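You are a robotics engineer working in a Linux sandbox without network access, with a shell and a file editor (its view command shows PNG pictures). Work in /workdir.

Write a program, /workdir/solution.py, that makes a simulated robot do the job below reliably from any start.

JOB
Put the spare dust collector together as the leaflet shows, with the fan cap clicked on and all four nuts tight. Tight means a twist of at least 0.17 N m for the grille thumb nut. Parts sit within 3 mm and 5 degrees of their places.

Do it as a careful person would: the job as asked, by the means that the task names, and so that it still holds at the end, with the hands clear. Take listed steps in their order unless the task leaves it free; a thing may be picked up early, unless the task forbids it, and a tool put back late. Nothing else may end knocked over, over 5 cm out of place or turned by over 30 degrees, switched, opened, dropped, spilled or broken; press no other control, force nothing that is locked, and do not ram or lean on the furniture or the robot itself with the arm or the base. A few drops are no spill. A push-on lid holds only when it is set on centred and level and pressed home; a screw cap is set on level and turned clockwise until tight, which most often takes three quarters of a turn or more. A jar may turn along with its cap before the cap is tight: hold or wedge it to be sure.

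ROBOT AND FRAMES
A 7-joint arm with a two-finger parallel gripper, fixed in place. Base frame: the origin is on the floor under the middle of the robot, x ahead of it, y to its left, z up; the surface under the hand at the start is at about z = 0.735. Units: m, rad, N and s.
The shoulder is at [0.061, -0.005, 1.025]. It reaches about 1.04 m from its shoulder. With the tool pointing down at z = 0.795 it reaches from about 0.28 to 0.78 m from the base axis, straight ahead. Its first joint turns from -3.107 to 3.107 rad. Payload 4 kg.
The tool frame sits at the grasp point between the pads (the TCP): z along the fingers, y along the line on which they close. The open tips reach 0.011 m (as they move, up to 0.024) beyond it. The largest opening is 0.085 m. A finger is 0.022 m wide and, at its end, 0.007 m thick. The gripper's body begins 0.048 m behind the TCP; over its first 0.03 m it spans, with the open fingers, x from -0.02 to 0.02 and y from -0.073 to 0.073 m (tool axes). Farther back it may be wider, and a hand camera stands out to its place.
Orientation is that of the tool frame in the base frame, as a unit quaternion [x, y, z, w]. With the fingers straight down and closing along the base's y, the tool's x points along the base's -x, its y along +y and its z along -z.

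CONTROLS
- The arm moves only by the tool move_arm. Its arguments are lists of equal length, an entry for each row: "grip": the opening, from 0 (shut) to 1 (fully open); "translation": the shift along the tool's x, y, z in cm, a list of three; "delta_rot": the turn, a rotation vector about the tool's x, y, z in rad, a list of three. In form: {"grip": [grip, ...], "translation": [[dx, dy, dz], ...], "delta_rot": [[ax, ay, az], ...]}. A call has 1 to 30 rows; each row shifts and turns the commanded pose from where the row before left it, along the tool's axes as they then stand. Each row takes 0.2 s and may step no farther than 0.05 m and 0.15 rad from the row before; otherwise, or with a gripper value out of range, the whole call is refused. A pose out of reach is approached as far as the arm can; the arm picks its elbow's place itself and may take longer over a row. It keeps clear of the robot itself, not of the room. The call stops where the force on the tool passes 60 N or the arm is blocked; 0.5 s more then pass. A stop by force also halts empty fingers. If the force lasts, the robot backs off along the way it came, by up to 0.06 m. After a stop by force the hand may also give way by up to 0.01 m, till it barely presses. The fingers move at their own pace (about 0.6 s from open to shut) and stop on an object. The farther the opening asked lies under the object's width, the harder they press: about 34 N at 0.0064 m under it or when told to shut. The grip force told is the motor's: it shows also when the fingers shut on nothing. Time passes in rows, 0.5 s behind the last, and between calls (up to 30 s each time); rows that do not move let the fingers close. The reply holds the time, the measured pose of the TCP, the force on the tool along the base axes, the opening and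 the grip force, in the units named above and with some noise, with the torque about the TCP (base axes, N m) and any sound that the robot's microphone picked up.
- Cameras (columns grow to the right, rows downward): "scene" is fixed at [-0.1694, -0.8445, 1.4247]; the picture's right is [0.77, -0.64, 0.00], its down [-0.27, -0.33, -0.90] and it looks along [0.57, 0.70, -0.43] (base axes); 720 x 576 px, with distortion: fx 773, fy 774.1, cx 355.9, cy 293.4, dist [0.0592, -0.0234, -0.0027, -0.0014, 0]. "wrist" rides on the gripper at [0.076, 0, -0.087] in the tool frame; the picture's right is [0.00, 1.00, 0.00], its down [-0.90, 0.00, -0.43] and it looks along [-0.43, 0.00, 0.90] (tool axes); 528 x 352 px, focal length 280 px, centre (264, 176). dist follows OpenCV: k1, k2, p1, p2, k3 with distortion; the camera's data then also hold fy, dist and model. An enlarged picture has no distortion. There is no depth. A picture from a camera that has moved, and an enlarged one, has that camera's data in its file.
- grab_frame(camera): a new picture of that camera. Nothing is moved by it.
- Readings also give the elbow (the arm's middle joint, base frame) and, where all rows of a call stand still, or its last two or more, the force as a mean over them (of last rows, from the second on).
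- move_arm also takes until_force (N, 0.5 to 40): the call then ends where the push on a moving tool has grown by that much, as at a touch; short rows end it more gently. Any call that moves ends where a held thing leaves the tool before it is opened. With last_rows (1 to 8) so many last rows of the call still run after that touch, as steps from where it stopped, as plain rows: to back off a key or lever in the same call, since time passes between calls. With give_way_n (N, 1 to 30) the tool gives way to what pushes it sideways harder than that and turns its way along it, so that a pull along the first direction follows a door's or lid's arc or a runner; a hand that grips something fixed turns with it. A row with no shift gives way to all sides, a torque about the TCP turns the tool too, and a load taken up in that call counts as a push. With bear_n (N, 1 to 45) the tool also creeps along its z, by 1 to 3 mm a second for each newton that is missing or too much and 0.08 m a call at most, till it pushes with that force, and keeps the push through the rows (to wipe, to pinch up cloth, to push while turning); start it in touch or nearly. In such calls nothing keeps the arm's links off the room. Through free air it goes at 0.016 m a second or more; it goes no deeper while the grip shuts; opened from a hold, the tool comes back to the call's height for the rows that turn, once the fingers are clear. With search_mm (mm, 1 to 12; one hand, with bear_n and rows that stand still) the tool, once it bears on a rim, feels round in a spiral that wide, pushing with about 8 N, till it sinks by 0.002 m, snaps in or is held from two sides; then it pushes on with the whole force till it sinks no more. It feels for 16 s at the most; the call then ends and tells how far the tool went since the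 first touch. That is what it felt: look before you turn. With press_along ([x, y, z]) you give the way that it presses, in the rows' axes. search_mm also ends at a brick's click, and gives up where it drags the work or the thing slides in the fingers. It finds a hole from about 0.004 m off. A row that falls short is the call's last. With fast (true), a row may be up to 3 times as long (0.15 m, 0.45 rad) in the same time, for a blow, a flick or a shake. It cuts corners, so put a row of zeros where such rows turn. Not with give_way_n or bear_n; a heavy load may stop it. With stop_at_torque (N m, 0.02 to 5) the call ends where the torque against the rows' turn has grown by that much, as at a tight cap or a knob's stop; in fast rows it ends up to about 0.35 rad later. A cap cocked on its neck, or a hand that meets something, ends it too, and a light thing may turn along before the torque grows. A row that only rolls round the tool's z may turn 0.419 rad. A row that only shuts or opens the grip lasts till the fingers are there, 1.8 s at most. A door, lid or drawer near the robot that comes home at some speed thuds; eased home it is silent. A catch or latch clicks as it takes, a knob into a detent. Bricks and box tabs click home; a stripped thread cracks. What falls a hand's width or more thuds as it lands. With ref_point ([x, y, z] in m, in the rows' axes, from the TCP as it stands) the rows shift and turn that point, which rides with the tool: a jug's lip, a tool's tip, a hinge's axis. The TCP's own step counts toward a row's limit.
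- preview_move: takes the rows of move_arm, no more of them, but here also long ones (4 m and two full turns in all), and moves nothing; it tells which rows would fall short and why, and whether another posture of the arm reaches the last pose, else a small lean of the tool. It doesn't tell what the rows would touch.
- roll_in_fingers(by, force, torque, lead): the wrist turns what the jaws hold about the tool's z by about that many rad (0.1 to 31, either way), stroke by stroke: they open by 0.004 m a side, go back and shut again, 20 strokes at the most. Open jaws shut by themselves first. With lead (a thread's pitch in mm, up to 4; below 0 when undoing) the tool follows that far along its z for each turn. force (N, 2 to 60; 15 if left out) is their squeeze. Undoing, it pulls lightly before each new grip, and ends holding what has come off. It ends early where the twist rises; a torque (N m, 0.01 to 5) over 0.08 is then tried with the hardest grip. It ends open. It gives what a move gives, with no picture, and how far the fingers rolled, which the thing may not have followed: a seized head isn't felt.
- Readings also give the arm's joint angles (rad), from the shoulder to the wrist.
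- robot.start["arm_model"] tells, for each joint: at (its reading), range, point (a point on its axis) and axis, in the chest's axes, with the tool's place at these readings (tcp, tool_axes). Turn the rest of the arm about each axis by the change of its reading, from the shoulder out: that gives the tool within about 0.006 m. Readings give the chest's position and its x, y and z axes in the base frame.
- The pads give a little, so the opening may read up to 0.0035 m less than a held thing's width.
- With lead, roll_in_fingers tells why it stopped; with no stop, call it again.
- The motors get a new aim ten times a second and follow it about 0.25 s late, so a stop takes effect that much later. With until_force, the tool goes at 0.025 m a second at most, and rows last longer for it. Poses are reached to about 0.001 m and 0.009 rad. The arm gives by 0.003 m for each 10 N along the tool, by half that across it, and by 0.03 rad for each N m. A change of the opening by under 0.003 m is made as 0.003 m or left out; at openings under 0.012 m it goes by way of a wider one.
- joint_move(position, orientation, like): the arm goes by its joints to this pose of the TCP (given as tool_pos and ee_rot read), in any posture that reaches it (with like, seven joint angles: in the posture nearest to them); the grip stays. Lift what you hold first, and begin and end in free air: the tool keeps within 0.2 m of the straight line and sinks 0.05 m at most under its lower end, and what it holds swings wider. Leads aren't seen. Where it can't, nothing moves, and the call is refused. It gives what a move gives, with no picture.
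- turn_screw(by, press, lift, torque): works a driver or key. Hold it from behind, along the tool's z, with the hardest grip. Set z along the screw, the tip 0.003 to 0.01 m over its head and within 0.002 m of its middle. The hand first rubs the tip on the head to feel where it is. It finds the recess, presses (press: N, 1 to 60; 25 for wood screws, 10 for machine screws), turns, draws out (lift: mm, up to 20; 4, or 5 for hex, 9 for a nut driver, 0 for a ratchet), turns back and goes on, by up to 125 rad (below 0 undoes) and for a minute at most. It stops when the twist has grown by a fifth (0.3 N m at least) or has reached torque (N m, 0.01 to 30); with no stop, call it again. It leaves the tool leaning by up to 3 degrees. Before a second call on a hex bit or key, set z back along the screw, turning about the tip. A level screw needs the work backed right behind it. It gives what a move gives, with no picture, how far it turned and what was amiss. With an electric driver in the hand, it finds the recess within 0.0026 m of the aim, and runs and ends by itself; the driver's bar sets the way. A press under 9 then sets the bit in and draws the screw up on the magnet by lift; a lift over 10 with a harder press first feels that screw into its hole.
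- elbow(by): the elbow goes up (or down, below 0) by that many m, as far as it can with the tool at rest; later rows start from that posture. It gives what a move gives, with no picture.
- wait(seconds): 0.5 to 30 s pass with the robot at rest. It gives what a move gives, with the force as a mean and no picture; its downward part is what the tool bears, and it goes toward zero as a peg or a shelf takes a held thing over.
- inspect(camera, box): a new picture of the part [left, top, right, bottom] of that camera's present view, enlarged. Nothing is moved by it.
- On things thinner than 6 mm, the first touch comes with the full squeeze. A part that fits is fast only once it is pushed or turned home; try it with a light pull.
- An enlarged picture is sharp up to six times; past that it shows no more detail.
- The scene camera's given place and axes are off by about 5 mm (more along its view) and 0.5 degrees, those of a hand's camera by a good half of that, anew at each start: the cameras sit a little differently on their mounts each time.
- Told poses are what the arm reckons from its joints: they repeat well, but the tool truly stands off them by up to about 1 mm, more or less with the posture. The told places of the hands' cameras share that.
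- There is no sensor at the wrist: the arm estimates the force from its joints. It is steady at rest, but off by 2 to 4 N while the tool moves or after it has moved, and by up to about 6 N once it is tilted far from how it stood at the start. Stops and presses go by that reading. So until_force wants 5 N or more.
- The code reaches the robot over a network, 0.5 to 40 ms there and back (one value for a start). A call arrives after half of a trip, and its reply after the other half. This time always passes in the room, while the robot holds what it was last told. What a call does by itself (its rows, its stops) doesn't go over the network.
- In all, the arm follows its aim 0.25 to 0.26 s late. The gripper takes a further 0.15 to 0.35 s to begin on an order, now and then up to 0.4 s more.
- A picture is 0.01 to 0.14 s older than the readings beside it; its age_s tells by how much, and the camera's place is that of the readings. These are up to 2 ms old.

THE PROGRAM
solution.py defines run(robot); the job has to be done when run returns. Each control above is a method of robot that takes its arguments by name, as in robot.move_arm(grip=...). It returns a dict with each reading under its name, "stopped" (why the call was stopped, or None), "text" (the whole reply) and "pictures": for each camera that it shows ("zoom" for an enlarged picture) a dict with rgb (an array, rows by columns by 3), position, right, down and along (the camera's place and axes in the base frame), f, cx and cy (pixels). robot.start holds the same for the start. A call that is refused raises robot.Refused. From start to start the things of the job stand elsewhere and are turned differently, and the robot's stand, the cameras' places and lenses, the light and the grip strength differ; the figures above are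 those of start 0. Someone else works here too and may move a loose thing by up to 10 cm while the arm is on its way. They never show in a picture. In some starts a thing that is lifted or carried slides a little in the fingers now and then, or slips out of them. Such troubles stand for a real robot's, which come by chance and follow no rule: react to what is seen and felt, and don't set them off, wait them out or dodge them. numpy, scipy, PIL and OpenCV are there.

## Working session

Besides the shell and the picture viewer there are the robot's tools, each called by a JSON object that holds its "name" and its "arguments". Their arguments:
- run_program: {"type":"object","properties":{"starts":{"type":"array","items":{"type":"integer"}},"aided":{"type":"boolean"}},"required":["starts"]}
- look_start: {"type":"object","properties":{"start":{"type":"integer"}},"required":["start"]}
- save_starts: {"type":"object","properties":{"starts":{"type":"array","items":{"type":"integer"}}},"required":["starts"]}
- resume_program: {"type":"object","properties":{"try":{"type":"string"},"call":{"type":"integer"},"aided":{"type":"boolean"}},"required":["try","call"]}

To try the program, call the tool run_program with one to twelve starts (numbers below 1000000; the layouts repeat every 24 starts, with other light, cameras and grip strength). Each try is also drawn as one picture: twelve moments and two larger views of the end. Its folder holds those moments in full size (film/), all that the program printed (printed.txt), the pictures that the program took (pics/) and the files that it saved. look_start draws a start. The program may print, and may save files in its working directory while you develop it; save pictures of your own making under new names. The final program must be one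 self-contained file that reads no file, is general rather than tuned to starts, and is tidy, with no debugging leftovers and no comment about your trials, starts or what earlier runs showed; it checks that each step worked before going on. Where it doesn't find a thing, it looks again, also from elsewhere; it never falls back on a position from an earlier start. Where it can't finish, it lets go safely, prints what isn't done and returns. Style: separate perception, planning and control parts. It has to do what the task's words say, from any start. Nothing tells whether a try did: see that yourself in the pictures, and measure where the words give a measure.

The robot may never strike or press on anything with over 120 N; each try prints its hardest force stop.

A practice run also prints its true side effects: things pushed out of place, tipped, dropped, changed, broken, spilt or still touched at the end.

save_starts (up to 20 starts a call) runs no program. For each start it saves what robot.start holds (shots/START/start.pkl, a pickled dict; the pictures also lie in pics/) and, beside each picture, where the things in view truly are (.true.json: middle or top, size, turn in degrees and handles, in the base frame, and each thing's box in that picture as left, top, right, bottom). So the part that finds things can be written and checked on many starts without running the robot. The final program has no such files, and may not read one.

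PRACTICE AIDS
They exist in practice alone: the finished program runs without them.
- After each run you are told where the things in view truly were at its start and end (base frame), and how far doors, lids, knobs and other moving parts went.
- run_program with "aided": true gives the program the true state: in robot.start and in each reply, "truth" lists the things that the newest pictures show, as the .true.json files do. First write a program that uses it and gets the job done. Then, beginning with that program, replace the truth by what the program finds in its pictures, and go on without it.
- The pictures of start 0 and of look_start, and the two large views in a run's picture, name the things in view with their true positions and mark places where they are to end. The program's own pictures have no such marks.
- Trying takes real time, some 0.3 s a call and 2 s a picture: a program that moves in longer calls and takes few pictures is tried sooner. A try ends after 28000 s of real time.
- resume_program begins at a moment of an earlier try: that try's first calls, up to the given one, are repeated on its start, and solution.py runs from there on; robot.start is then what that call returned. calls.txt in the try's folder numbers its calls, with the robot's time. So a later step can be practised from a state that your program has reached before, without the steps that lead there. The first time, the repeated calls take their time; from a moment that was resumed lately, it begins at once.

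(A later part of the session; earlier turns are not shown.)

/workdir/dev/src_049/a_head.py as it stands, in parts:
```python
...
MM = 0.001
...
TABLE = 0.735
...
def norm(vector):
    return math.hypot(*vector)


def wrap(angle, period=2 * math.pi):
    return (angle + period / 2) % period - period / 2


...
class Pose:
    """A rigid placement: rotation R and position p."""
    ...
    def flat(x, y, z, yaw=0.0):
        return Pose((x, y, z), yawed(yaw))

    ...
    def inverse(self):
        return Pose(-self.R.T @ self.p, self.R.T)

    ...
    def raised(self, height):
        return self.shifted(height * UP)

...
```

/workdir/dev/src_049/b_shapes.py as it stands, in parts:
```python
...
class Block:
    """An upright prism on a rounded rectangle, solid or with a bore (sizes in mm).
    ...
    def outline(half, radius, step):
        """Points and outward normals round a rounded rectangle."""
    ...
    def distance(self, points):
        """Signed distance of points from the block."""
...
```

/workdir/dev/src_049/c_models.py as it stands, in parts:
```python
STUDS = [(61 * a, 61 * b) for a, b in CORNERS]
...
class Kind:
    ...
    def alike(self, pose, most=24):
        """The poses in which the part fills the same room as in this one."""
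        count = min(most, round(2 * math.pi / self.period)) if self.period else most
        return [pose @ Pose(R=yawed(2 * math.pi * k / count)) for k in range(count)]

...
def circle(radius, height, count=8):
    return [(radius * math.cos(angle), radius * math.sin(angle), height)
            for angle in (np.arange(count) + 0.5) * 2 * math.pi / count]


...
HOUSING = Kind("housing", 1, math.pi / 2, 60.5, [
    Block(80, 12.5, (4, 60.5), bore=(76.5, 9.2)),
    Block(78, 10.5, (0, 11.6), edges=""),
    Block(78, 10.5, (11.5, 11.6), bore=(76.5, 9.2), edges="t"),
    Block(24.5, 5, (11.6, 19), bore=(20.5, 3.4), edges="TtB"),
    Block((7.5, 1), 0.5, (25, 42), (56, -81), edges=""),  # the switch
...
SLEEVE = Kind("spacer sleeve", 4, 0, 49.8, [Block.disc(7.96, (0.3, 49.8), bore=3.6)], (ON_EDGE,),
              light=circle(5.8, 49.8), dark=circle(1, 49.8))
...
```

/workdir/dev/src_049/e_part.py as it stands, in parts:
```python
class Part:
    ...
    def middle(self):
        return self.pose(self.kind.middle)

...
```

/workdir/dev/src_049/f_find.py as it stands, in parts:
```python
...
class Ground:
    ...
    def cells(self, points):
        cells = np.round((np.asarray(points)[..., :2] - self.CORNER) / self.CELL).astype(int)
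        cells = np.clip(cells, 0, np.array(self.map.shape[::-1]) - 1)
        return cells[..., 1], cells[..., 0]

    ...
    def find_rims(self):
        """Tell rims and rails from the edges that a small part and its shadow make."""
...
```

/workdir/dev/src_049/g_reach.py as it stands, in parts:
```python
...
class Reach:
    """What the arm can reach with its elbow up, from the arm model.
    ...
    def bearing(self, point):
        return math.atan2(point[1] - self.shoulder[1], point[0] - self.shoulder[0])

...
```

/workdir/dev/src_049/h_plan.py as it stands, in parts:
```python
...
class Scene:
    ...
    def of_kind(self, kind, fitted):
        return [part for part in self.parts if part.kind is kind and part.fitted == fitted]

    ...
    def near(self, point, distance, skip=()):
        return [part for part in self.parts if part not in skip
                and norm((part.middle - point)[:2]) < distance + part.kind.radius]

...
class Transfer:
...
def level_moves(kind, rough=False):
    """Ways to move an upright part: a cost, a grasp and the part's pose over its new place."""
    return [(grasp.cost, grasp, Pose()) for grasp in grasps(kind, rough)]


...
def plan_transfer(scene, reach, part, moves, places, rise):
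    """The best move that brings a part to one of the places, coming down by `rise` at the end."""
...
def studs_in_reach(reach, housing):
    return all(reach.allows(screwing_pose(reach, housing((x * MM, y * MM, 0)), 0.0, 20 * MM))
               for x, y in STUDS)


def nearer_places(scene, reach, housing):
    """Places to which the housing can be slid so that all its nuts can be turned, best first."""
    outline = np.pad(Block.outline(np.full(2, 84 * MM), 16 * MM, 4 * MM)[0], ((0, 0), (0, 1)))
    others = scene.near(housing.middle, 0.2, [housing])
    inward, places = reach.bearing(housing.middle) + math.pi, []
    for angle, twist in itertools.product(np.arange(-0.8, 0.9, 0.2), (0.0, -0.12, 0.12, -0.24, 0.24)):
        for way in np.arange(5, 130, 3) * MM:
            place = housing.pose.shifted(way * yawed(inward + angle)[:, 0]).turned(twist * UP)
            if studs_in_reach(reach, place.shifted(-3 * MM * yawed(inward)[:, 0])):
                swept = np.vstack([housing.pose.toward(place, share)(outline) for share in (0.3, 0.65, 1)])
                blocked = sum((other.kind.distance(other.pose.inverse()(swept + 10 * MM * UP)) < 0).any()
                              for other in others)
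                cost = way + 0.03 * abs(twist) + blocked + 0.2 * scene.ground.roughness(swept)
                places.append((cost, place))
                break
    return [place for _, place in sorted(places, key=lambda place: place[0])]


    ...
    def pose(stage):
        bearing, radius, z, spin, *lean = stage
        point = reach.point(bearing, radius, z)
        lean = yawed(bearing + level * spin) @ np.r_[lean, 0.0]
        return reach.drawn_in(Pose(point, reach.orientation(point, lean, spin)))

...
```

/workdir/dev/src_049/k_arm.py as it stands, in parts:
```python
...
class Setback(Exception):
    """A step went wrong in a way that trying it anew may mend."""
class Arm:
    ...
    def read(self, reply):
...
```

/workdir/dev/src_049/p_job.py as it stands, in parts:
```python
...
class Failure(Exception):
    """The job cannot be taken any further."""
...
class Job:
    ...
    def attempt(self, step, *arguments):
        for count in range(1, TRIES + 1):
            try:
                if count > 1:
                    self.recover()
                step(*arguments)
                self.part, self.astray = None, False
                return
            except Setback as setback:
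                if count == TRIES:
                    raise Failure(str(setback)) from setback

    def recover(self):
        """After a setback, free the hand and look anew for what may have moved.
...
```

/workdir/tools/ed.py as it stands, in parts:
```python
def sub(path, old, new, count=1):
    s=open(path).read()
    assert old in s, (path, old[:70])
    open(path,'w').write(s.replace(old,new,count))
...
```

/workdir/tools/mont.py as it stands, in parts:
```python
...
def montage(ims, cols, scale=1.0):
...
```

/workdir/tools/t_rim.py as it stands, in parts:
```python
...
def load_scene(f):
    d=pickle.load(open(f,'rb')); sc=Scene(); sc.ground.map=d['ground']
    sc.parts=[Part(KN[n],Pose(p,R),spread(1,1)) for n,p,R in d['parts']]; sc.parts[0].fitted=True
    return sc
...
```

```bash
cd /workdir && export OMP_NUM_THREADS=1 OPENBLAS_NUM_THREADS=1 && cat > tools/t_slide.py <<'E'
__name__='x'
exec(open('/workdir/tools/t_rim.py').read())
for f in sorted(glob.glob('runs/0[345][0-9]_start*/scene.pkl')):
    n=int(f.split('start')[1].split('/')[0])
    if n%24 not in (4,9,18,20) or f[5:8] not in ('033','037','042','043','044','050'): continue
    sc=load_scene(f); reach=Reach(pickle.load(open(f'shots/{n%24}/start.pkl','rb')))
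    h=sc.parts[0]
    if sc.ground.map.shape!=(1000,550) or studs_in_reach(reach,h.pose): continue
    sc.ground.find_rims()
    places=nearer_places(sc,reach,h)[:6]; moves=level_moves(HOUSING,rough=True)
    def d(p):
        w=p.p-h.pose.p
        return '%.0fmm a%.0f tw%.0f %s'%(norm(w)*1000,math.degrees(wrap(math.atan2(w[1],w[0])-reach.bearing(h.middle)-math.pi)),math.degrees(wrap(p.yaw-h.pose.yaw)),'ok' if plan_transfer(sc,reach,h,moves,[p],0.0) else 'NO')
    print(f[5:17],n%24,' | '.join(d(p) for p in places))
    if n%24==18: print('    near',[(o.kind.name[-4:],(o.middle[:2]*1000).round().tolist()) for o in sc.near(h.middle,0.2,[h])])
E
python tools/t_slide.py; grep -n -B3 -A6 "take housing" runs/042_start402/log.txt runs/043_start426/log.txt runs/033_start354/log.txt| cut -c1-220
```

```text
033_start354 18 56mm a23 tw0 ok | 50mm a23 tw7 ok | 50mm a34 tw14 ok | 53mm a11 tw0 ok | 53mm a11 tw-7 ok | 47mm a23 tw14 ok
    near [('heel', [681.0, 372.0]), (' nut', [642.0, -47.0]), ('eeve', [576.0, 14.0]), ('eeve', [704.0, -23.0]), ('eeve', [806.0, -26.0])]
033_start356 20 44mm a34 tw0 ok | 53mm a46 tw0 ok | 44mm a-23 tw0 ok | 47mm a34 tw7 ok | 41mm a23 tw0 ok | 53mm a34 tw-7 ok
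037_start388 4 35mm a34 tw0 ok | 29mm a-0 tw0 ok | 32mm a23 tw0 ok | 29mm a11 tw7 ok | 29mm a11 tw0 ok | 32mm a23 tw-7 ok
037_start393 9 47mm a11 tw0 ok | 47mm a11 tw7 ok | 56mm a-34 tw7 ok | 50mm a23 tw0 ok | 47mm a23 tw7 ok | 50mm a-23 tw0 ok
042_start404 20 44mm a34 tw0 ok | 50mm a-34 tw0 ok | 53mm a46 tw0 ok | 50mm a34 tw-7 ok | 47mm a34 tw7 ok | 47mm a23 tw-7 ok
043_start426 18 53mm a11 tw0 ok | 56mm a23 tw0 ok | 50mm a11 tw7 ok | 53mm a34 tw14 ok | 53mm a23 tw7 ok | 47mm a23 tw14 ok
    near [('heel', [683.0, 370.0]), (' nut', [643.0, -49.0]), ('eeve', [705.0, -21.0]), ('eeve', [577.0, 13.0]), ('eeve', [807.0, -26.0])]
044_start428 20 50mm a46 tw0 ok | 44mm a34 tw0 ok | 47mm a34 tw7 ok | 50mm a-34 tw0 ok | 50mm a34 tw-7 ok | 35mm a-0 tw7 ok
050_start460 4 32mm a23 tw0 ok | 29mm a0 tw0 ok | 29mm a11 tw0 ok | 29mm a11 tw7 ok | 29mm a0 tw-7 ok | 29mm a11 tw-7 ok
050_start465 9 47mm a11 tw0 ok | 50mm a23 tw0 ok | 50mm a-23 tw0 ok | 47mm a23 tw7 ok | 47mm a11 tw7 ok | 47mm a23 tw14 ok
runs/042_start402/log.txt-10-#49 t96 r241 find_parts sing[708.8 128.9 -0.0 y163.8 t0.1] rame[715.9 535.7 4.3 y94.0 t0.3] ille[788.4 -219.1 12.7 y87.5 t0.0] heel[682.0 372.0 4.7 y0.8 t0.5] rest[794.0 374.2 5.3 y93.4 t2.9]
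runs/042_start402/log.txt-11-#51 t105 r248   match v51 housing: sup 0.90 share 0.65 d [ 0.34  0.1  -0.13] [ 0.08  0.04 -0.05] surprise 0.1 [709.1 129.0 -0.2 y163.7 t0.1]
runs/042_start402/log.txt-12-#54 t108 r251   match v54 housing: sup 0.86 share 0.52 d [-0.14 -0.25  0.16] [-0.2  -0.03  0.06] surprise 1.6 [709.0 128.6 -0.0 y163.8 t0.1]
runs/042_start402/log.txt:13:#55 t110 r252 take housing from tilt 0 pitch 0 skew 0 at [  0.  -78.2] cost 0.00 w 3.6 ff 28.6 in-hand offset [-0.23 -0.    0.4 ] [ 0.    0.16 -0.  ] q [ 0.39  1.21  0.41  0.58 -0.4   1.39 -0
runs/042_start402/log.txt-14-#58 t117 r259 let_go lean 0
runs/042_start402/log.txt-15-#60 t121 r263 seek_assembly 
runs/042_start402/log.txt-16-#60 t121 r263 bring_housing_near [674.0 94.7 0.0 y178.4 t0.0]
runs/042_start402/log.txt-17-#62 t125 r266   match v62 motor: sup 0.96 share 1.00 d [ 0.35 -0.44 -0.53] [-0.15  0.79  0.16] surprise 1.1 [561.6 399.0 3.9 y22.2 t0.8]
runs/042_start402/log.txt-18-#65 t129 r270   match v65 motor: sup 0.93 share 1.00 d [0.28 0.2  0.42] [ 0.13 -0.07 -0.43] surprise 1.1 [562.1 399.2 4.4 y21.8 t0.2]
runs/042_start402/log.txt-19-#66 t131 r272 take motor from tilt 0 pitch 0 skew 0 at [0. 0.] cost 0.00 w 40.0 ff 18.6 in-hand offset [-0.16  0.    0.91] [-0.   -0.02 -0.  ] q [ 0.79  1.07  0.29  1.02 -0.29  1.1  -0.12]
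--
runs/043_start426/log.txt-10-#49 t100 r275 find_parts sing[709.1 128.0 0.0 y163.4 t0.0] rame[717.3 533.5 3.7 y93.6 t0.1] ille[787.4 -220.6 13.1 y87.1 t0.2] heel[682.6 370.2 4.7 y-0.3 t0.1] rest[794.9 372.3 4.4 y92.7 t4.2
runs/043_start426/log.txt-11-#51 t109 r281   match v51 housing: sup 0.83 share 0.66 d [ 0.04 -0.03  0.02] [ 0.06 -0.07 -0.04] surprise 0.1 [709.2 128.1 0.0 y163.4 t0.1]
runs/043_start426/log.txt-12-#54 t112 r283   match v54 housing: sup 0.83 share 0.48 d [-0.41  0.43  0.13] [-0.1   0.12  0.07] surprise 2.6 [708.7 128.4 0.2 y163.5 t0.0]
runs/043_start426/log.txt:13:#55 t114 r284 take housing from tilt 0 pitch 0 skew 0 at [  0.  -78.2] cost 0.00 w 3.7 ff 34.4 in-hand offset [ 0.58  0.   -0.53] [ 0.   -0.13 -0.  ] q [ 0.4   1.21  0.43  0.59 -0.41  1.38 -0
runs/043_start426/log.txt-14-#58 t120 r289 let_go lean 0
runs/043_start426/log.txt-15-#60 t124 r292 seek_assembly 
runs/043_start426/log.txt-16-#60 t124 r292 bring_housing_near [664.2 108.4 0.0 y164.7 t0.0]
runs/043_start426/log.txt-17-#62 t128 r294   match v62 motor: sup 0.91 share 1.00 d [-0.74  0.26 -0.45] [-0.22  0.02 -0.04] surprise 0.4 [562.0 398.5 4.6 y21.8 t0.2]
runs/043_start426/log.txt-18-#65 t131 r298   match v65 motor: sup 0.82 share 1.00 d [ 0.35 -0.25  0.11] [-0.19  0.57 -0.04] surprise 2.0 [562.1 398.2 4.8 y21.8 t0.4]
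runs/043_start426/log.txt-19-#66 t133 r299 take motor from tilt 0 pitch 0 skew 0 at [0. 0.] cost 0.00 w 40.1 ff 18.8 in-hand offset [-0.1   0.    0.71] [-0.   0.2  0. ] q [ 0.8   1.06  0.3   1.03 -0.29  1.09 -0.12]
--
runs/033_start354/log.txt-8-#51 t76 r134 find_parts sing[707.3 128.5 -0.0 y163.9 t0.1] rame[713.7 536.4 5.4 y94.2 t0.3] ille[786.5 -219.1 11.7 y87.6 t0.2] heel[680.6 372.4 4.8 y0.9 t0.4] rest[792.8 373.6 4.8 y93.7 t2.6] 
runs/033_start354/log.txt-9-#53 t82 r138   match v53 housing: sup 0.90 share 0.66 d [ 0.69 -0.14  0.08] [ 0.03 -0.13  0.  ] surprise 0.2 [708.2 128.4 0.1 y163.9 t0.0]
runs/033_start354/log.txt-10-#56 t86 r141   match v56 housing: sup 0.89 share 0.51 d [ 0.71 -0.45  0.36] [-0.13  0.    0.07] surprise 3.6 [708.9 127.9 0.4 y163.9 t0.1]
runs/033_start354/log.txt:11:#57 t87 r142 take housing from tilt 0 pitch 0 skew 0 at [  0.  -78.2] w 3.7 ff 26.7 in-hand offset [-0.18  0.    0.52] [ 0.   -0.01  0.  ] q [ 0.39  1.21  0.38  0.59 -0.36  1.38 -0.46]
runs/033_start354/log.txt-12-#60 t94 r148 let_go lean 0
runs/033_start354/log.txt-13-#62 t98 r151 seek_assembly 
runs/033_start354/log.txt-14-#62 t98 r151 bring_housing_near [663.8 100.2 0.0 y165.4 t0.0]
runs/033_start354/log.txt-15-#64 t102 r153   match v64 motor: sup 0.97 share 1.00 d [1.18 0.68 4.36] [-0.41  0.68 -0.77] surprise 2.1 [562.0 399.1 7.0 y22.3 t0.9]
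runs/033_start354/log.txt-16-#67 t106 r156   match v67 motor: sup 0.90 share 1.00 d [-0.74 -1.36 -1.81] [ 0.11  0.02 -0.14] surprise 5.7 [561.4 397.9 5.0 y22.2 t0.3]
runs/033_start354/log.txt-17-#68 t107 r158 take motor from tilt 0 pitch 0 skew 0 at [0. 0.] w 40.0 ff 18.4 in-hand offset [ 0.21  0.   -0.4 ] [-0.    0.13 -0.  ] q [ 0.79  1.06  0.28  1.02 -0.27  1.09 -0.13]
```

```bash
cd /workdir && export OMP_NUM_THREADS=1 OPENBLAS_NUM_THREADS=1 && cp -r src dev/src_051 && python - <<'E'
exec(open('tools/ed.py').read())
sub('src/h_plan.py','''    """Places to which the housing can be slid so that all its nuts can be turned, best first."""
''','''    """Places to which the housing can be slid so that all its nuts can be turned, best first.

    It is rather turned a little than slid as far as 5 cm from where it was put.
    """
''')
sub('src/h_plan.py','''itertools.product(np.arange(-0.8, 0.9, 0.2), (0.0, -0.12, 0.12, -0.24, 0.24)):''','''itertools.product(np.arange(-0.8, 0.9, 0.2), np.linspace(-0.36, 0.36, 7)):''')
sub('src/h_plan.py','''                places.append((cost, place))
''','''                places.append((cost + 3 * max(0.0, way - 44 * MM), place))
''')
E
cat >> tools/t_slide.py <<'E'
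    r,c=sc.ground.cells(h.middle); W=110; im=sc.ground.map[r-W:r+W,c-W:c+W]
    im=cv2.cvtColor(cv2.resize((255-np.minimum(im,2)*45-150*np.minimum(1,sc.ground.rims[r-W:r+W,c-W:c+W])).astype(np.uint8),None,fx=2,fy=2,interpolation=0),cv2.COLOR_GRAY2BGR)
    P=lambda p:tuple((((np.asarray(p)[:2]-sc.ground.CORNER)/0.002-(c-W,r-W)+0.5)*2).astype(int))
    out=np.pad(Block.outline(np.full(2,80*MM),12*MM,4*MM)[0],((0,0),(0,1)))
    for pose,col in ((h.pose,(255,0,0)),(places[0],(0,0,255))):
        for p in pose(out): cv2.circle(im,P(p),1,col,-1)
    for t in json.load(open(f'shots/{n%24}/pics/000_scene.true.json'))['things']:
        if 'housing' in t['name']: continue
        q=Pose.flat(*t['centre'][:2],0,np.radians(t['yaw']))(np.array([(x*t['size'][0]/2,y*t['size'][1]/2,0) for x,y in((1,1),(1,-1),(-1,-1),(-1,1))]))
        cv2.polylines(im,[np.array([P(p) for p in q],np.int32)],True,(0,160,0),1)
    cv2.putText(im,f[5:17]+' L%d'%(n%24),(3,14),0,0.5,(255,0,255)); IMS.append(im)
cv2.imwrite('view/slide.png',montage(IMS,3))
E
sed -i '2a IMS=[]' tools/t_slide.py; python tools/t_slide.py | grep -v near
```

```text
033_start354 18 44mm a34 tw21 ok | 50mm a23 tw7 ok | 41mm a23 tw21 ok | 47mm a23 tw14 ok | 50mm a34 tw14 ok | 44mm a11 tw14 ok
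033_start356 20 44mm a34 tw0 ok | 44mm a-23 tw0 ok | 41mm a23 tw0 ok | 41mm a-34 tw7 ok | 41mm a23 tw7 ok | 44mm a11 tw14 ok
037_start388 4 35mm a34 tw0 ok | 29mm a-0 tw0 ok | 32mm a23 tw0 ok | 29mm a11 tw7 ok | 29mm a11 tw0 ok | 32mm a23 tw-7 ok
037_start393 9 47mm a11 tw0 ok | 44mm a11 tw14 ok | 47mm a11 tw7 ok | 41mm a-11 tw21 ok | 47mm a23 tw7 ok | 47mm a23 tw14 ok
042_start404 20 44mm a34 tw0 ok | 41mm a23 tw0 ok | 44mm a-23 tw0 ok | 38mm a-23 tw7 ok | 41mm a-34 tw7 ok | 47mm a34 tw7 ok
043_start426 18 41mm a23 tw21 ok | 41mm a11 tw21 ok | 47mm a23 tw14 ok | 44mm a0 tw14 ok | 47mm a34 tw21 ok | 47mm a11 tw14 ok
044_start428 20 44mm a34 tw0 ok | 35mm a-0 tw7 ok | 41mm a-34 tw7 ok | 38mm a-23 tw7 ok | 41mm a23 tw0 ok | 44mm a-23 tw0 ok
050_start460 4 32mm a23 tw0 ok | 29mm a0 tw0 ok | 29mm a11 tw0 ok | 29mm a11 tw7 ok | 29mm a0 tw-7 ok | 29mm a11 tw-7 ok
050_start465 9 47mm a11 tw0 ok | 47mm a23 tw7 ok | 44mm a11 tw14 ok | 44mm a0 tw7 ok | 47mm a11 tw7 ok | 50mm a23 tw0 ok
```

View /workdir/view/slide.png

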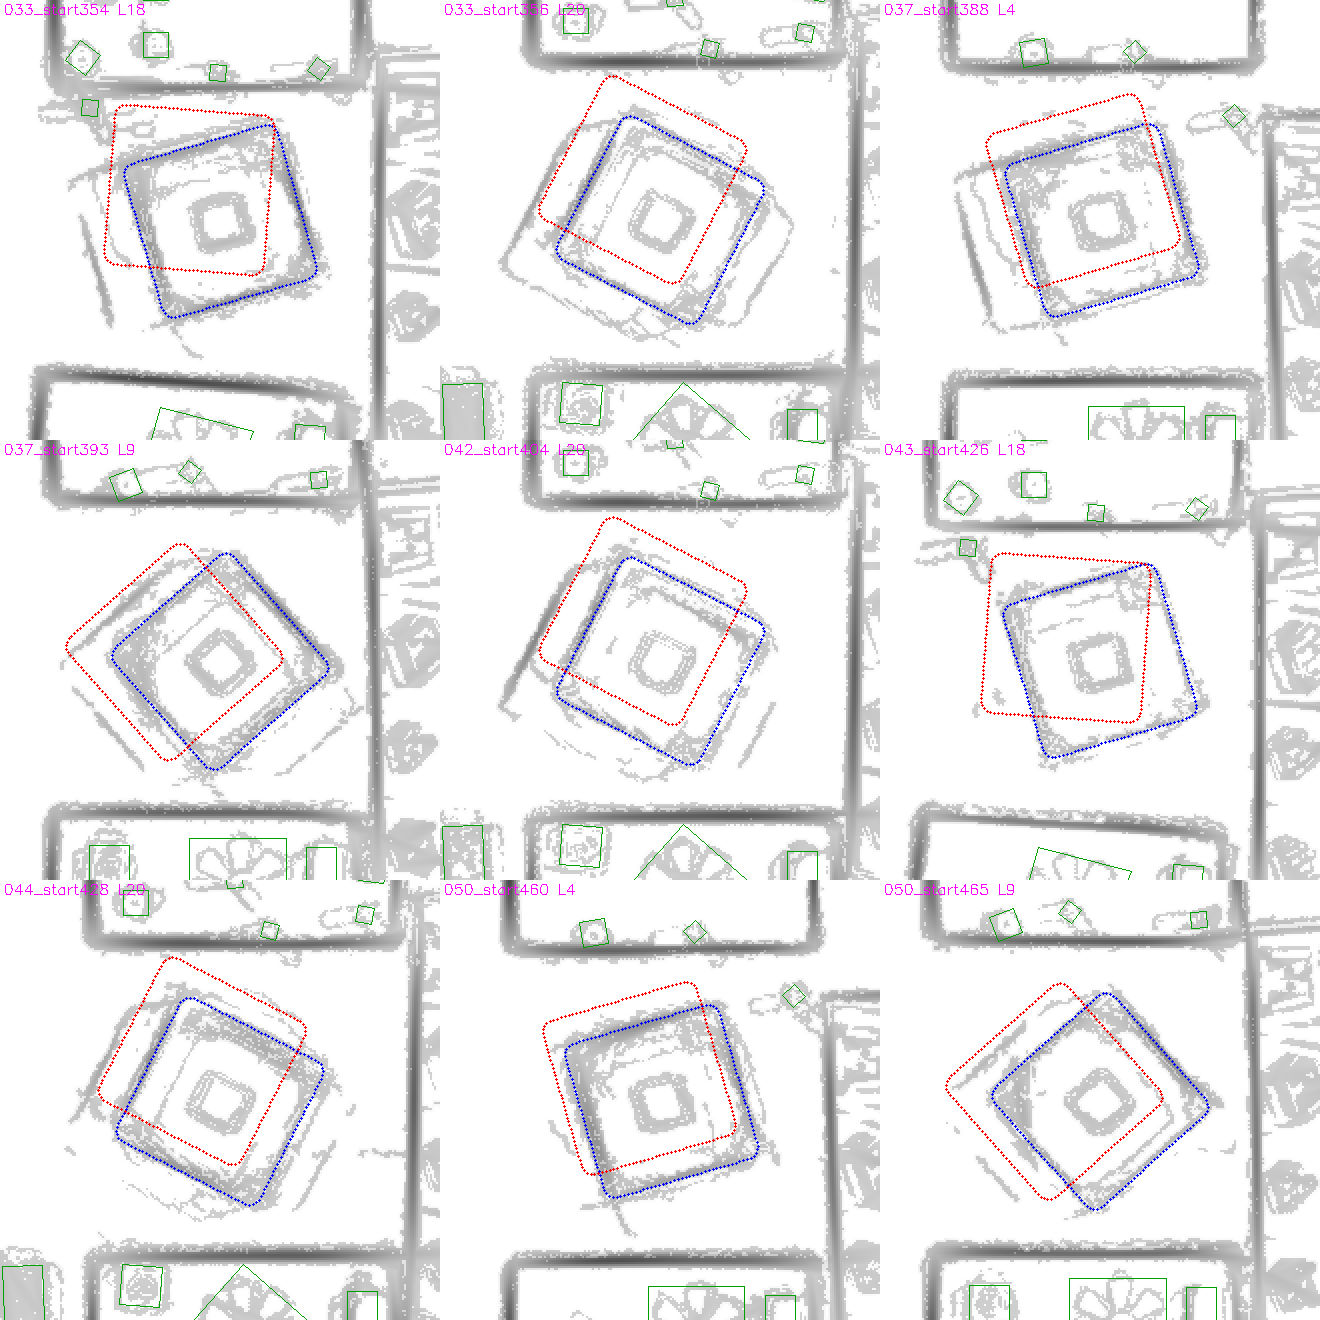

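```bash
cd /workdir && export OMP_NUM_THREADS=1 OPENBLAS_NUM_THREADS=1 && python - <<'E'
__name__='x'
exec(open('/workdir/tools/t_rim.py').read())
for f in ('runs/033_start354/scene.pkl','runs/043_start426/scene.pkl'):
    sc=load_scene(f); reach=Reach(pickle.load(open('shots/18/start.pkl','rb'))); h=sc.parts[0]; sc.ground.find_rims()
    sl=min(sc.of_kind(SLEEVE,False),key=lambda p:norm(p.middle[:2]-(0.577,0.015)))
    for place in nearer_places(sc,reach,h)[:4]+[Pose.flat(0.665,0.098,TABLE,np.radians(163))]:
        h.pose=place
        seat=(place@Pose(np.array([*STUDS[0],11.5])*MM)).raised(15.5*MM)
        t=plan_transfer(sc,reach,sl,level_moves(SLEEVE),SLEEVE.alike(seat,12),85*MM)
        print(f[5:17],(place.p[:2]*1000).round(),round(math.degrees(place.yaw)),'gap %.0f'%(1000*HOUSING.distance(place.inverse()(sl.middle[None]))[0]-8),t and round(t.cost,2))
E
cat src/k_arm.py
```

```text
033_start354 [677.  97.] -176 gap 19 0.08
033_start354 [666. 100.] 171 gap 12 0.12
033_start354 [673. 106.] -176 gap 19 0.04
033_start354 [668. 102.] 178 gap 11 0.19
033_start354 [665.  98.] 163 gap 18 0.12
043_start426 [675. 105.] -176 gap 20 0.05
043_start426 [671. 112.] -176 gap 21 0.05
043_start426 [670. 102.] 177 gap 12 0.15
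043_start426 [666. 120.] 177 gap 25 0.05
043_start426 [665.  98.] 163 gap 19 0.11


# =============================================================================
# Control
# =============================================================================

class Setback(Exception):
    """A step went wrong in a way that trying it anew may mend."""


class Arm:
    """Moves the tool along poses of the base frame and keeps the latest readings."""

    def __init__(self, robot, scene):
        self.robot, self.scene = robot, scene
        self.reach = Reach(robot.start)
        self.lens = robot.start["pictures"]["wrist"]
        self.seat, self.mount, self.pictures = CAMERA, Pose(), 0
        self.opening, self.snapped = OPENING, False
        self.read(robot.start)
        self.aim = self.pose

    def call(self, name, **arguments):
        try:
            return getattr(self.robot, name)(**arguments)
        except self.robot.Refused as refusal:
            raise Setback(f"the robot refused a call ({refusal})") from refusal

    def read(self, reply):
        self.text = reply["text"]
        self.pose = Pose(reply["tool_pos"], Rotation.from_quat(reply["ee_rot"]).as_matrix())
        self.joints, self.elbow = np.array(reply["joint angles"]), np.array(reply["elbow"])
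        self.width, self.squeeze = reply["width"], reply["finger_force"]
        self.force = np.array(reply.get("mean force", reply["wrist_force"]))
        self.stopped = reply.get("stopped") or ("out of reach" if "out of reach" in self.text else "")
        self.snapped |= any(line.startswith("heard") and ("snap" in line or "click" in line)
                            for line in self.text.splitlines())

    def rows(self, poses, free=True, **options):
        """One call that runs through the poses. Returns whether it ran to its end."""
        shifts, turns, last = [], [], self.aim
        for pose in poses:
            shifts.append((last.R.T @ (pose.p - last.p) * 100).tolist())
            turns.append(turn_of(last.R.T @ pose.R).tolist())
            last = pose
        grip = float(np.clip(self.opening / OPENING, 0, 1))
        self.read(self.call("move_arm", grip=[grip] * len(poses), translation=shifts,
                            delta_rot=turns, **options))
        if self.stopped or "bear_n" in options:
            self.aim = self.pose
        elif options or not free or last is self.aim:
            self.aim = last
        else:
            # Rows add to a commanded pose that is never told: keep the record of it from drifting.
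            self.aim = last.toward(self.pose, 0.25 if norm(self.pose.p - last.p) < 1.5 * MM else 0.85)
        return not self.stopped

    def follow(self, corners, step=30 * MM, swing=0.13, **options):
        """Go through the poses in rows of at most that step and swing."""
        poses, last = [], self.aim
        for corner in corners:
            count = max(1, math.ceil(norm(corner.p - last.p) / step - 1e-6),
                        math.ceil(norm(turn_of(last.R.T @ corner.R)) / swing - 1e-6))
            poses += [last.toward(corner, (k + 1) / count) for k in range(count)]
            last = corner
        return all(self.rows(poses[k:k + 30], **options) for k in range(0, len(poses), 30))

    def travel(self, tool, height=TRAVEL_HEIGHT + 30 * MM, load=None):
        """Go to a pose by way of a height for the TCP."""
        for _ in range(2):
            if min(self.joints[1], self.joints[5]) < 0 and load is None:
                self.unwind()
            if self.follow(route(self.scene, self.reach, self.aim, tool, height, load), 48 * MM, 0.148):
                return self.raise_elbow()
            if self.stopped != "out of reach":
                break
            self.unwind()
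        raise Setback("the arm was stopped on its way")

    def raise_elbow(self):
        """Bring the elbow, which strays as the tool turns, back up where it is clear of the room."""
        angle, height = self.reach.swivel(self.pose, self.elbow)
        if angle > 0.55:
            self.order("elbow", by=float(np.clip(height, 0.02, 0.3)))

    def unwind(self):
        """Rise well over the table and take the plain posture, elbow up, that the plans count on."""
        if self.pose.p[2] < TABLE + 0.24:
            self.follow([self.reach.drawn_in(self.aim.raised(rise))
                         for rise in np.linspace(0, TABLE + 0.24 - self.aim.p[2], 5)[1:]])
        for side, radius in itertools.product((0.0, 0.3, -0.3), (0.5, 0.6)):
            point = self.reach.point(self.reach.bearing(self.pose.p) + side, radius, TABLE + 0.32)
            tool = self.reach.upright(point, math.copysign(1.5, self.joints[6]))
            with contextlib.suppress(Setback):
                return self.order("joint_move", position=tool.p.tolist(),
                                  orientation=Rotation.from_matrix(tool.R).as_quat().tolist(),
                                  like=self.reach.joints(tool).tolist())
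            self.raise_elbow()
        raise Setback("the arm finds no way to its working posture")

    def rest(self, rows=2, **options):
        return self.rows([self.aim] * rows, **options)

    def set_opening(self, opening):
        self.opening = min(max(opening, 0.0), OPENING)
        self.rest(1)

    def order(self, name, **arguments):
        """One of the robot's own routines, after which the tool is held where it stands."""
        self.read(self.call(name, **arguments))
        self.aim = self.pose

    def picture(self, points=None, margin=0.0):
        """An enlarged picture that holds the points, or the widest one clear of the fingers."""
        size = np.array(self.lens["rgb"].shape[1::-1])
        middle, width = size * (0.5, 0.32), 0.636 * size[0]
        if points is not None:
            local = (self.pose @ self.seat @ self.mount).inverse()(points)
            scale = self.lens["f"] / np.maximum(local[:, 2:], 0.02)
            pixels = (self.lens["cx"], self.lens["cy"]) + scale * local[:, :2]
            low = np.clip((pixels - margin * scale).min(0), 0, size)
            high = np.clip((pixels + margin * scale).max(0), 0, size)
            middle, width = (low + high) / 2, max(((high - low) / size).max(), 1 / 6) * size[0]
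        extent = size * min(6 * math.ceil(width / 6), size[0]) // size[0]
        corner = np.clip(middle - extent / 2, 0, size - extent).astype(int)
        box = np.r_[corner, corner + extent].tolist()
        picture = self.call("inspect", camera="wrist", box=box)["pictures"]["zoom"]
        self.pictures += 1
        self.seat = self.seat.toward(self.pose.inverse() @ camera_pose(picture), 1 / (self.pictures + 2))
        return View(picture, self.mount, self.width, self.seat)
```

```bash
cd /workdir && cat src/m_hand.py; sed -n 1,40p src/a_head.py
```

```text
STROKE_SPIN = 2.6
SIDEWAYS_STIFFNESS = 3.0 / MM


class Hand:
    """Takes parts, carries them, sets them down and turns nuts."""

    def __init__(self, arm, scene, observer):
        self.arm, self.reach, self.scene, self.observer = arm, arm.reach, scene, observer
        self.held = self.grasp = self.anchor = self.origin = None

    def sync(self, tool):
        """Move the held part along with the tool."""
        if self.held is not None:
            self.held.carry(tool @ self.anchor.inverse())
            self.anchor = tool

    def holds(self):
        """Whether something keeps the fingers from closing as far as they were told to."""
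        return self.held is not None and self.arm.squeeze > 5 and self.arm.width > self.arm.opening + 0.6 * MM

    def tool_for(self, place):
        """The tool pose that puts the held part at a place."""
        return place @ self.held.pose.inverse() @ self.anchor

    def measure(self, part, search, least):
        """Measure a part that is to be taken, unless other things hide it. Returns the view."""
        found, view = self.observer.sight(part, search)
        if found.support >= least:
            part.fuse(found, view)
        elif not found.hidden:
            raise Setback(f"the {part.kind.name} is not where it was")
        return view

    def approach(self, part, grasp):
        """Come over a part and measure it from as nearly above as keeps it in view."""
        tool = hovering(part.pose @ grasp.tool, grasp.opening)
        ahead = np.interp(grasp.pitch, (-0.6, 0.0, 0.6, 1.0), (0.0, 0.7, 0.7, 0.0))
        above = self.reach.drawn_in(tool.shifted(ahead * (part.middle - tool(CAMERA.p)) * (1, 1, 0)))
        others = self.scene.near(above.p, 0.15)
        if min(self.scene.clearance(above.toward(tool, share), grasp.opening, others)
               for share in (0.0, 0.3, 0.6)) < 10 * MM:
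            above = self.reach.drawn_in(above.raised(TRAVEL_HEIGHT + 25 * MM - above.p[2]))
        self.arm.travel(above)
        part.covariance = resting(part.kind, 3)
        self.measure(part, part.covariance, 0.6)

    def take(self, part, grasp):
        self.scene.takes.append(part.pose @ grasp.tool)
        self.arm.opening = grasp.opening
        height = TRAVEL_HEIGHT + 30 * MM
        if not part.fallen:
            self.approach(part, grasp)
            height = self.arm.aim.p[2]
        tool = part.pose @ grasp.tool
        over = hovering(tool, grasp.opening)
        self.arm.travel(over, max(over.p[2], height))
        if not self.arm.follow([tool], 5 * MM, until_force=7):
            self.scene.ground.mark(footprints(tool, grasp.opening))
            raise Setback(f"the fingers met something beside the {part.kind.name}")
        view = self.measure(part, part.covariance + resting(part.kind, 2, 1), 0.45)
        self.held, self.grasp, self.anchor, self.origin = part, grasp, view.tool, tool
        miss = (part.pose @ grasp.tool).p - view.tool.p
        if norm(miss) > 1.2 * MM:
            self.origin = tool.shifted(miss)
            self.arm.follow([self.origin], 2 * MM, until_force=7)
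            self.anchor = self.arm.pose
        self.arm.set_opening(grasp.grip.width - grasp.grip.squeeze)
        self.arm.snapped = False
        self.centre_held()
        if not self.holds() or self.arm.width > grasp.grip.width + 3 * MM + 10 * MM * abs(grasp.skew):
            self.let_go()
            self.scene.ground.mark(footprints(tool, grasp.opening))
            raise Setback(f"the fingers do not close on the {part.kind.name}")

    def centre_held(self):
        """The pads have pushed the part to their middle and squared it up."""
        part, tool = self.held, self.anchor
        pinch = part.pose(self.grasp.pinch)
        across = part.pose.R @ self.grasp.square.R[:, 1]
        part.pose = part.pose.turned(turn_of(turn_between(across, tool.R[:, 1])), pinch)
        part.pose = part.pose.shifted(tool.R[:, 1] * ((tool.p - pinch) @ tool.R[:, 1]))
        loose = 1 + 20 * abs(self.grasp.skew)
        part.covariance = part.covariance + loose ** 2 * spread((0.25, 0.4, 0.25), (0.4, 0.6, 0.6), tool.R)

    def lift(self):
        self.arm.follow([self.arm.aim.raised(20 * MM)], 8 * MM)
        self.check_held()

    def check_held(self):
        """Look at the part in the fingers and take note of how it sits there."""
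        part = self.held
        self.sync(self.arm.pose)
        view = self.arm.picture(part.pose(part.kind.skin), 8 * MM)
        self.sync(view.tool)
        for scale in (1, 2.5):
            slide = scale ** 2 * spread((2.5, 0.7, 3.5), (1.5, 5, 2), view.tool.R)
            found = self.observer.match(part, view, part.covariance + slide)
            if found.support > 0.6:
                break
        seen = found.support >= 0.45
        if not (seen or found.hidden) or not self.holds():
            raise Setback(f"the {part.kind.name} has left the fingers")
        if not seen or part.surprise(found, view) > 3.5:
            part.covariance = part.covariance + slide
        if seen:
            part.fuse(found, view)

    def carry(self, place):
        """Bring the held part to a place, low over the other things so that a fall would be short."""
        kind = self.held.kind
        hanging = self.anchor.p[2] - self.held.pose(kind.skin)[:, 2].min()
        height = HOVER_HEIGHT + 8 * MM + 0.15 * kind.radius + hanging
        try:
            self.arm.travel(self.tool_for(place), height, self.held)
        finally:
            self.sync(self.arm.pose)

    def move(self, place):
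        """Bring the held part straight to a place nearby."""
        arrived = self.arm.follow([self.reach.drawn_in(self.tool_for(place))], 15 * MM, 0.08)
        self.sync(self.arm.pose)
        if not arrived:
            raise Setback(f"the {self.held.kind.name} was stopped on its way")

    def lower(self, place, marks, force=7):
        """Go down to a place, slowly past the marked heights. Returns the height that is left."""
        target = self.tool_for(place)
        height, poses = self.arm.aim.p[2] - target.p[2], []
        while height > -1.5 * MM:
            slow = any(-4 * MM < height - mark < 7 * MM for mark in marks)
            height = max(height - (1.5 if slow else 5) * MM, -1.5 * MM)
            poses.append(target.raised(height))
        self.arm.follow(poses, until_force=force)
        self.sync(self.arm.pose)
        return self.arm.pose.p[2] - target.p[2]

    def feel_for(self, place):
        """Feel round for the seat on whose rim the held part stands. Returns the height that is left."""
        self.arm.rest(3, bear_n=8, search_mm=3, press_along=(-self.arm.aim.R[2]).tolist())
        self.sync(self.arm.pose)
        return self.held.pose.p[2] - place.p[2]

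    def let_go(self, back=0.0):
        """Open the fingers and leave, first backward by so much if the part is to topple."""
        self.arm.set_opening(max(self.grasp.grip.width, self.arm.width) + 6 * MM)
        self.held = None
        if back:
            out = slid_out(self.arm.aim)
            self.arm.follow([self.reach.drawn_in(pose) for pose in (out, out @ Pose((0, 0, -back)))], 10 * MM)
        self.rise(60 * MM)

    def rise(self, height):
        self.arm.follow([self.reach.drawn_in(self.arm.aim.raised(share * height))
                         for share in (0.15, 0.35, 0.65, 1.0)])

    def put_back(self):
        """Set what the fingers may still hold down where it was taken."""
        if self.holds():
            self.carry((self.origin @ self.anchor.inverse() @ self.held.pose).raised(30 * MM))
            self.arm.follow([self.origin], 2 * MM, until_force=7)
            self.sync(self.arm.pose)
            self.let_go()
        self.held = None

    def drag(self, part, start, end):
        """Set the shut fingertips on a part at one pose and draw it along to another."""
        self.arm.opening = 0.0
        self.arm.travel(hovering(start, 0.0))
        if self.arm.follow([start.raised(8 * MM)], 5 * MM, until_force=7):
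            self.arm.follow([start.raised(-8 * MM)], MM, until_force=6)
            pressing = self.arm.aim.raised(-2 * MM)
            self.arm.follow([pressing, pressing.shifted(end.p - start.p)], 3 * MM, until_force=20)
            part.carry(end @ start.inverse())
        self.rise(60 * MM)

    def press(self, point):
        """Push on a point with the shut fingertips, harder and harder until something snaps."""
        spin = self.reach.lean_and_spin(self.arm.aim)[1]
        tool = self.reach.upright(point + tip_reach(0) * UP, np.clip(spin, -2.3, 2.3))
        self.arm.travel(tool.raised(60 * MM), tool.p[2] + 60 * MM)
        self.arm.set_opening(0)
        self.arm.follow([tool.raised(10 * MM)])
        self.arm.rest(3)
        unloaded = self.arm.force
        self.arm.follow([tool.raised(-5 * MM)], MM, until_force=7)
        self.arm.rest(3)
        for _ in range(14):
            push = self.arm.force - unloaded
            if self.arm.snapped or self.arm.stopped or push[2] > 49:
                break
            step = np.r_[push[:2] / SIDEWAYS_STIFFNESS, -(5 if push[2] < 35 else 2.5) * MM]
            self.arm.rows([self.arm.aim.shifted(step * share) for share in (0.5, 1, 1, 1)], free=False)
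        self.arm.follow([tool.raised(15 * MM)], 10 * MM)
        self.rise(60 * MM)

    def roll(self, angle, swing=0.41):
        """Turn the tool about its own axis, clockwise from above for an angle over 0."""
        count = math.ceil(abs(angle) / swing)
        if not self.arm.rows([self.arm.aim @ Pose(R=yawed(angle * (k + 1) / count)) for k in range(count)]):
            raise Setback("the hand was stopped in its turn")

    def straddle(self, stud):
        """Come down with open fingers round the nut on a stud."""
        self.arm.opening = 36 * MM
        self.arm.travel(self.reach.drawn_in(screwing_pose(self.reach, stud, STROKE_SPIN, 25 * MM)))

    def run_down(self, stud, strokes):
        """Turn a nut with a light grip, which slips once the nut is down."""
        if not self.arm.follow([screwing_pose(self.reach, stud, STROKE_SPIN, MM)], 4 * MM, until_force=7):
            raise Setback("the fingers met something beside the nut")
        for _ in range(strokes):
            self.arm.set_opening(21.5 * MM)
            self.arm.follow([screwing_pose(self.reach, stud, STROKE_SPIN)])
            self.roll(2 * STROKE_SPIN)
            self.arm.set_opening(32 * MM)
            self.arm.follow([screwing_pose(self.reach, stud, -STROKE_SPIN, MM)])
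            self.roll(-2 * STROKE_SPIN)

    def tighten(self, stud, torque):
        """Give a nut a last twist with the hardest grip. Returns whether that met the torque."""
        self.arm.follow([screwing_pose(self.reach, stud, STROKE_SPIN)])
        self.arm.set_opening(0)
        self.roll(0.4, 0.1)
        self.arm.set_opening(32 * MM)
        self.arm.order("roll_in_fingers", by=0.6, torque=torque, lead=1.0)
        self.arm.opening = 36 * MM
        return "rose to the torque" in self.arm.text
"""Assembles the spare dust collector in the order of its leaflet.

Sections: geometry, part models, perception, planning, control, the job.
Lengths are in metres unless they are multiplied by MM; angles are in radians.
"""
import contextlib
import itertools
import math

import cv2
import numpy as np
from scipy.optimize import least_squares
from scipy.spatial.transform import Rotation

MM = 0.001
UP = np.array([0.0, 0.0, 1.0])
TABLE = 0.735


# =============================================================================
# Geometry
# =============================================================================

def turn(vector):
    """Rotation matrix of a rotation vector."""
    return cv2.Rodrigues(np.asarray(vector, float))[0]


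def turn_of(matrix):
    """Rotation vector of a rotation matrix."""
    return Rotation.from_matrix(matrix).as_rotvec()


def yawed(angle):
    return turn([0.0, 0.0, angle])


def unit(vectors):
    vectors = np.asarray(vectors, float)
    return vectors / np.maximum(np.linalg.norm(vectors, axis=-1, keepdims=True), 1e-12)
```

```bash
cd /workdir && python - <<'E'
exec(open('tools/ed.py').read())
sub('src/k_arm.py','''raise Setback("the arm was stopped on its way")''','''raise Setback(f"the arm was stopped on its way ({self.stopped or 'out of reach'})")''')
sub('src/p_job.py','''                    raise Failure(str(setback)) from setback
''','''                    raise Failure(str(setback)) from setback
                print(f"Trying again, as {setback}.")
''')
E
tools/build.sh; awk 'length>110' solution.py; python -c "import solution; print('imports')"; diff dev/final_051.py solution.py; cp solution.py dev/final_052.py
```

```text
2467 solution.py
imports
1491c1491,1494
<     """Places to which the housing can be slid so that all its nuts can be turned, best first."""
---
>     """Places to which the housing can be slid so that all its nuts can be turned, best first.
> 
>     It is rather turned a little than slid as far as 5 cm from where it was put.
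>     """
1495c1498
<     for angle, twist in itertools.product(np.arange(-0.8, 0.9, 0.2), (0.0, -0.12, 0.12, -0.24, 0.24)):
---
>     for angle, twist in itertools.product(np.arange(-0.8, 0.9, 0.2), np.linspace(-0.36, 0.36, 7)):
1503c1506
<                 places.append((cost, place))
---
>                 places.append((cost + 3 * max(0.0, way - 44 * MM), place))
1654c1657
<         raise Setback("the arm was stopped on its way")
---
>         raise Setback(f"the arm was stopped on its way ({self.stopped or 'out of reach'})")
2195a2199
>                 print(f"Trying again, as {setback}.")
```

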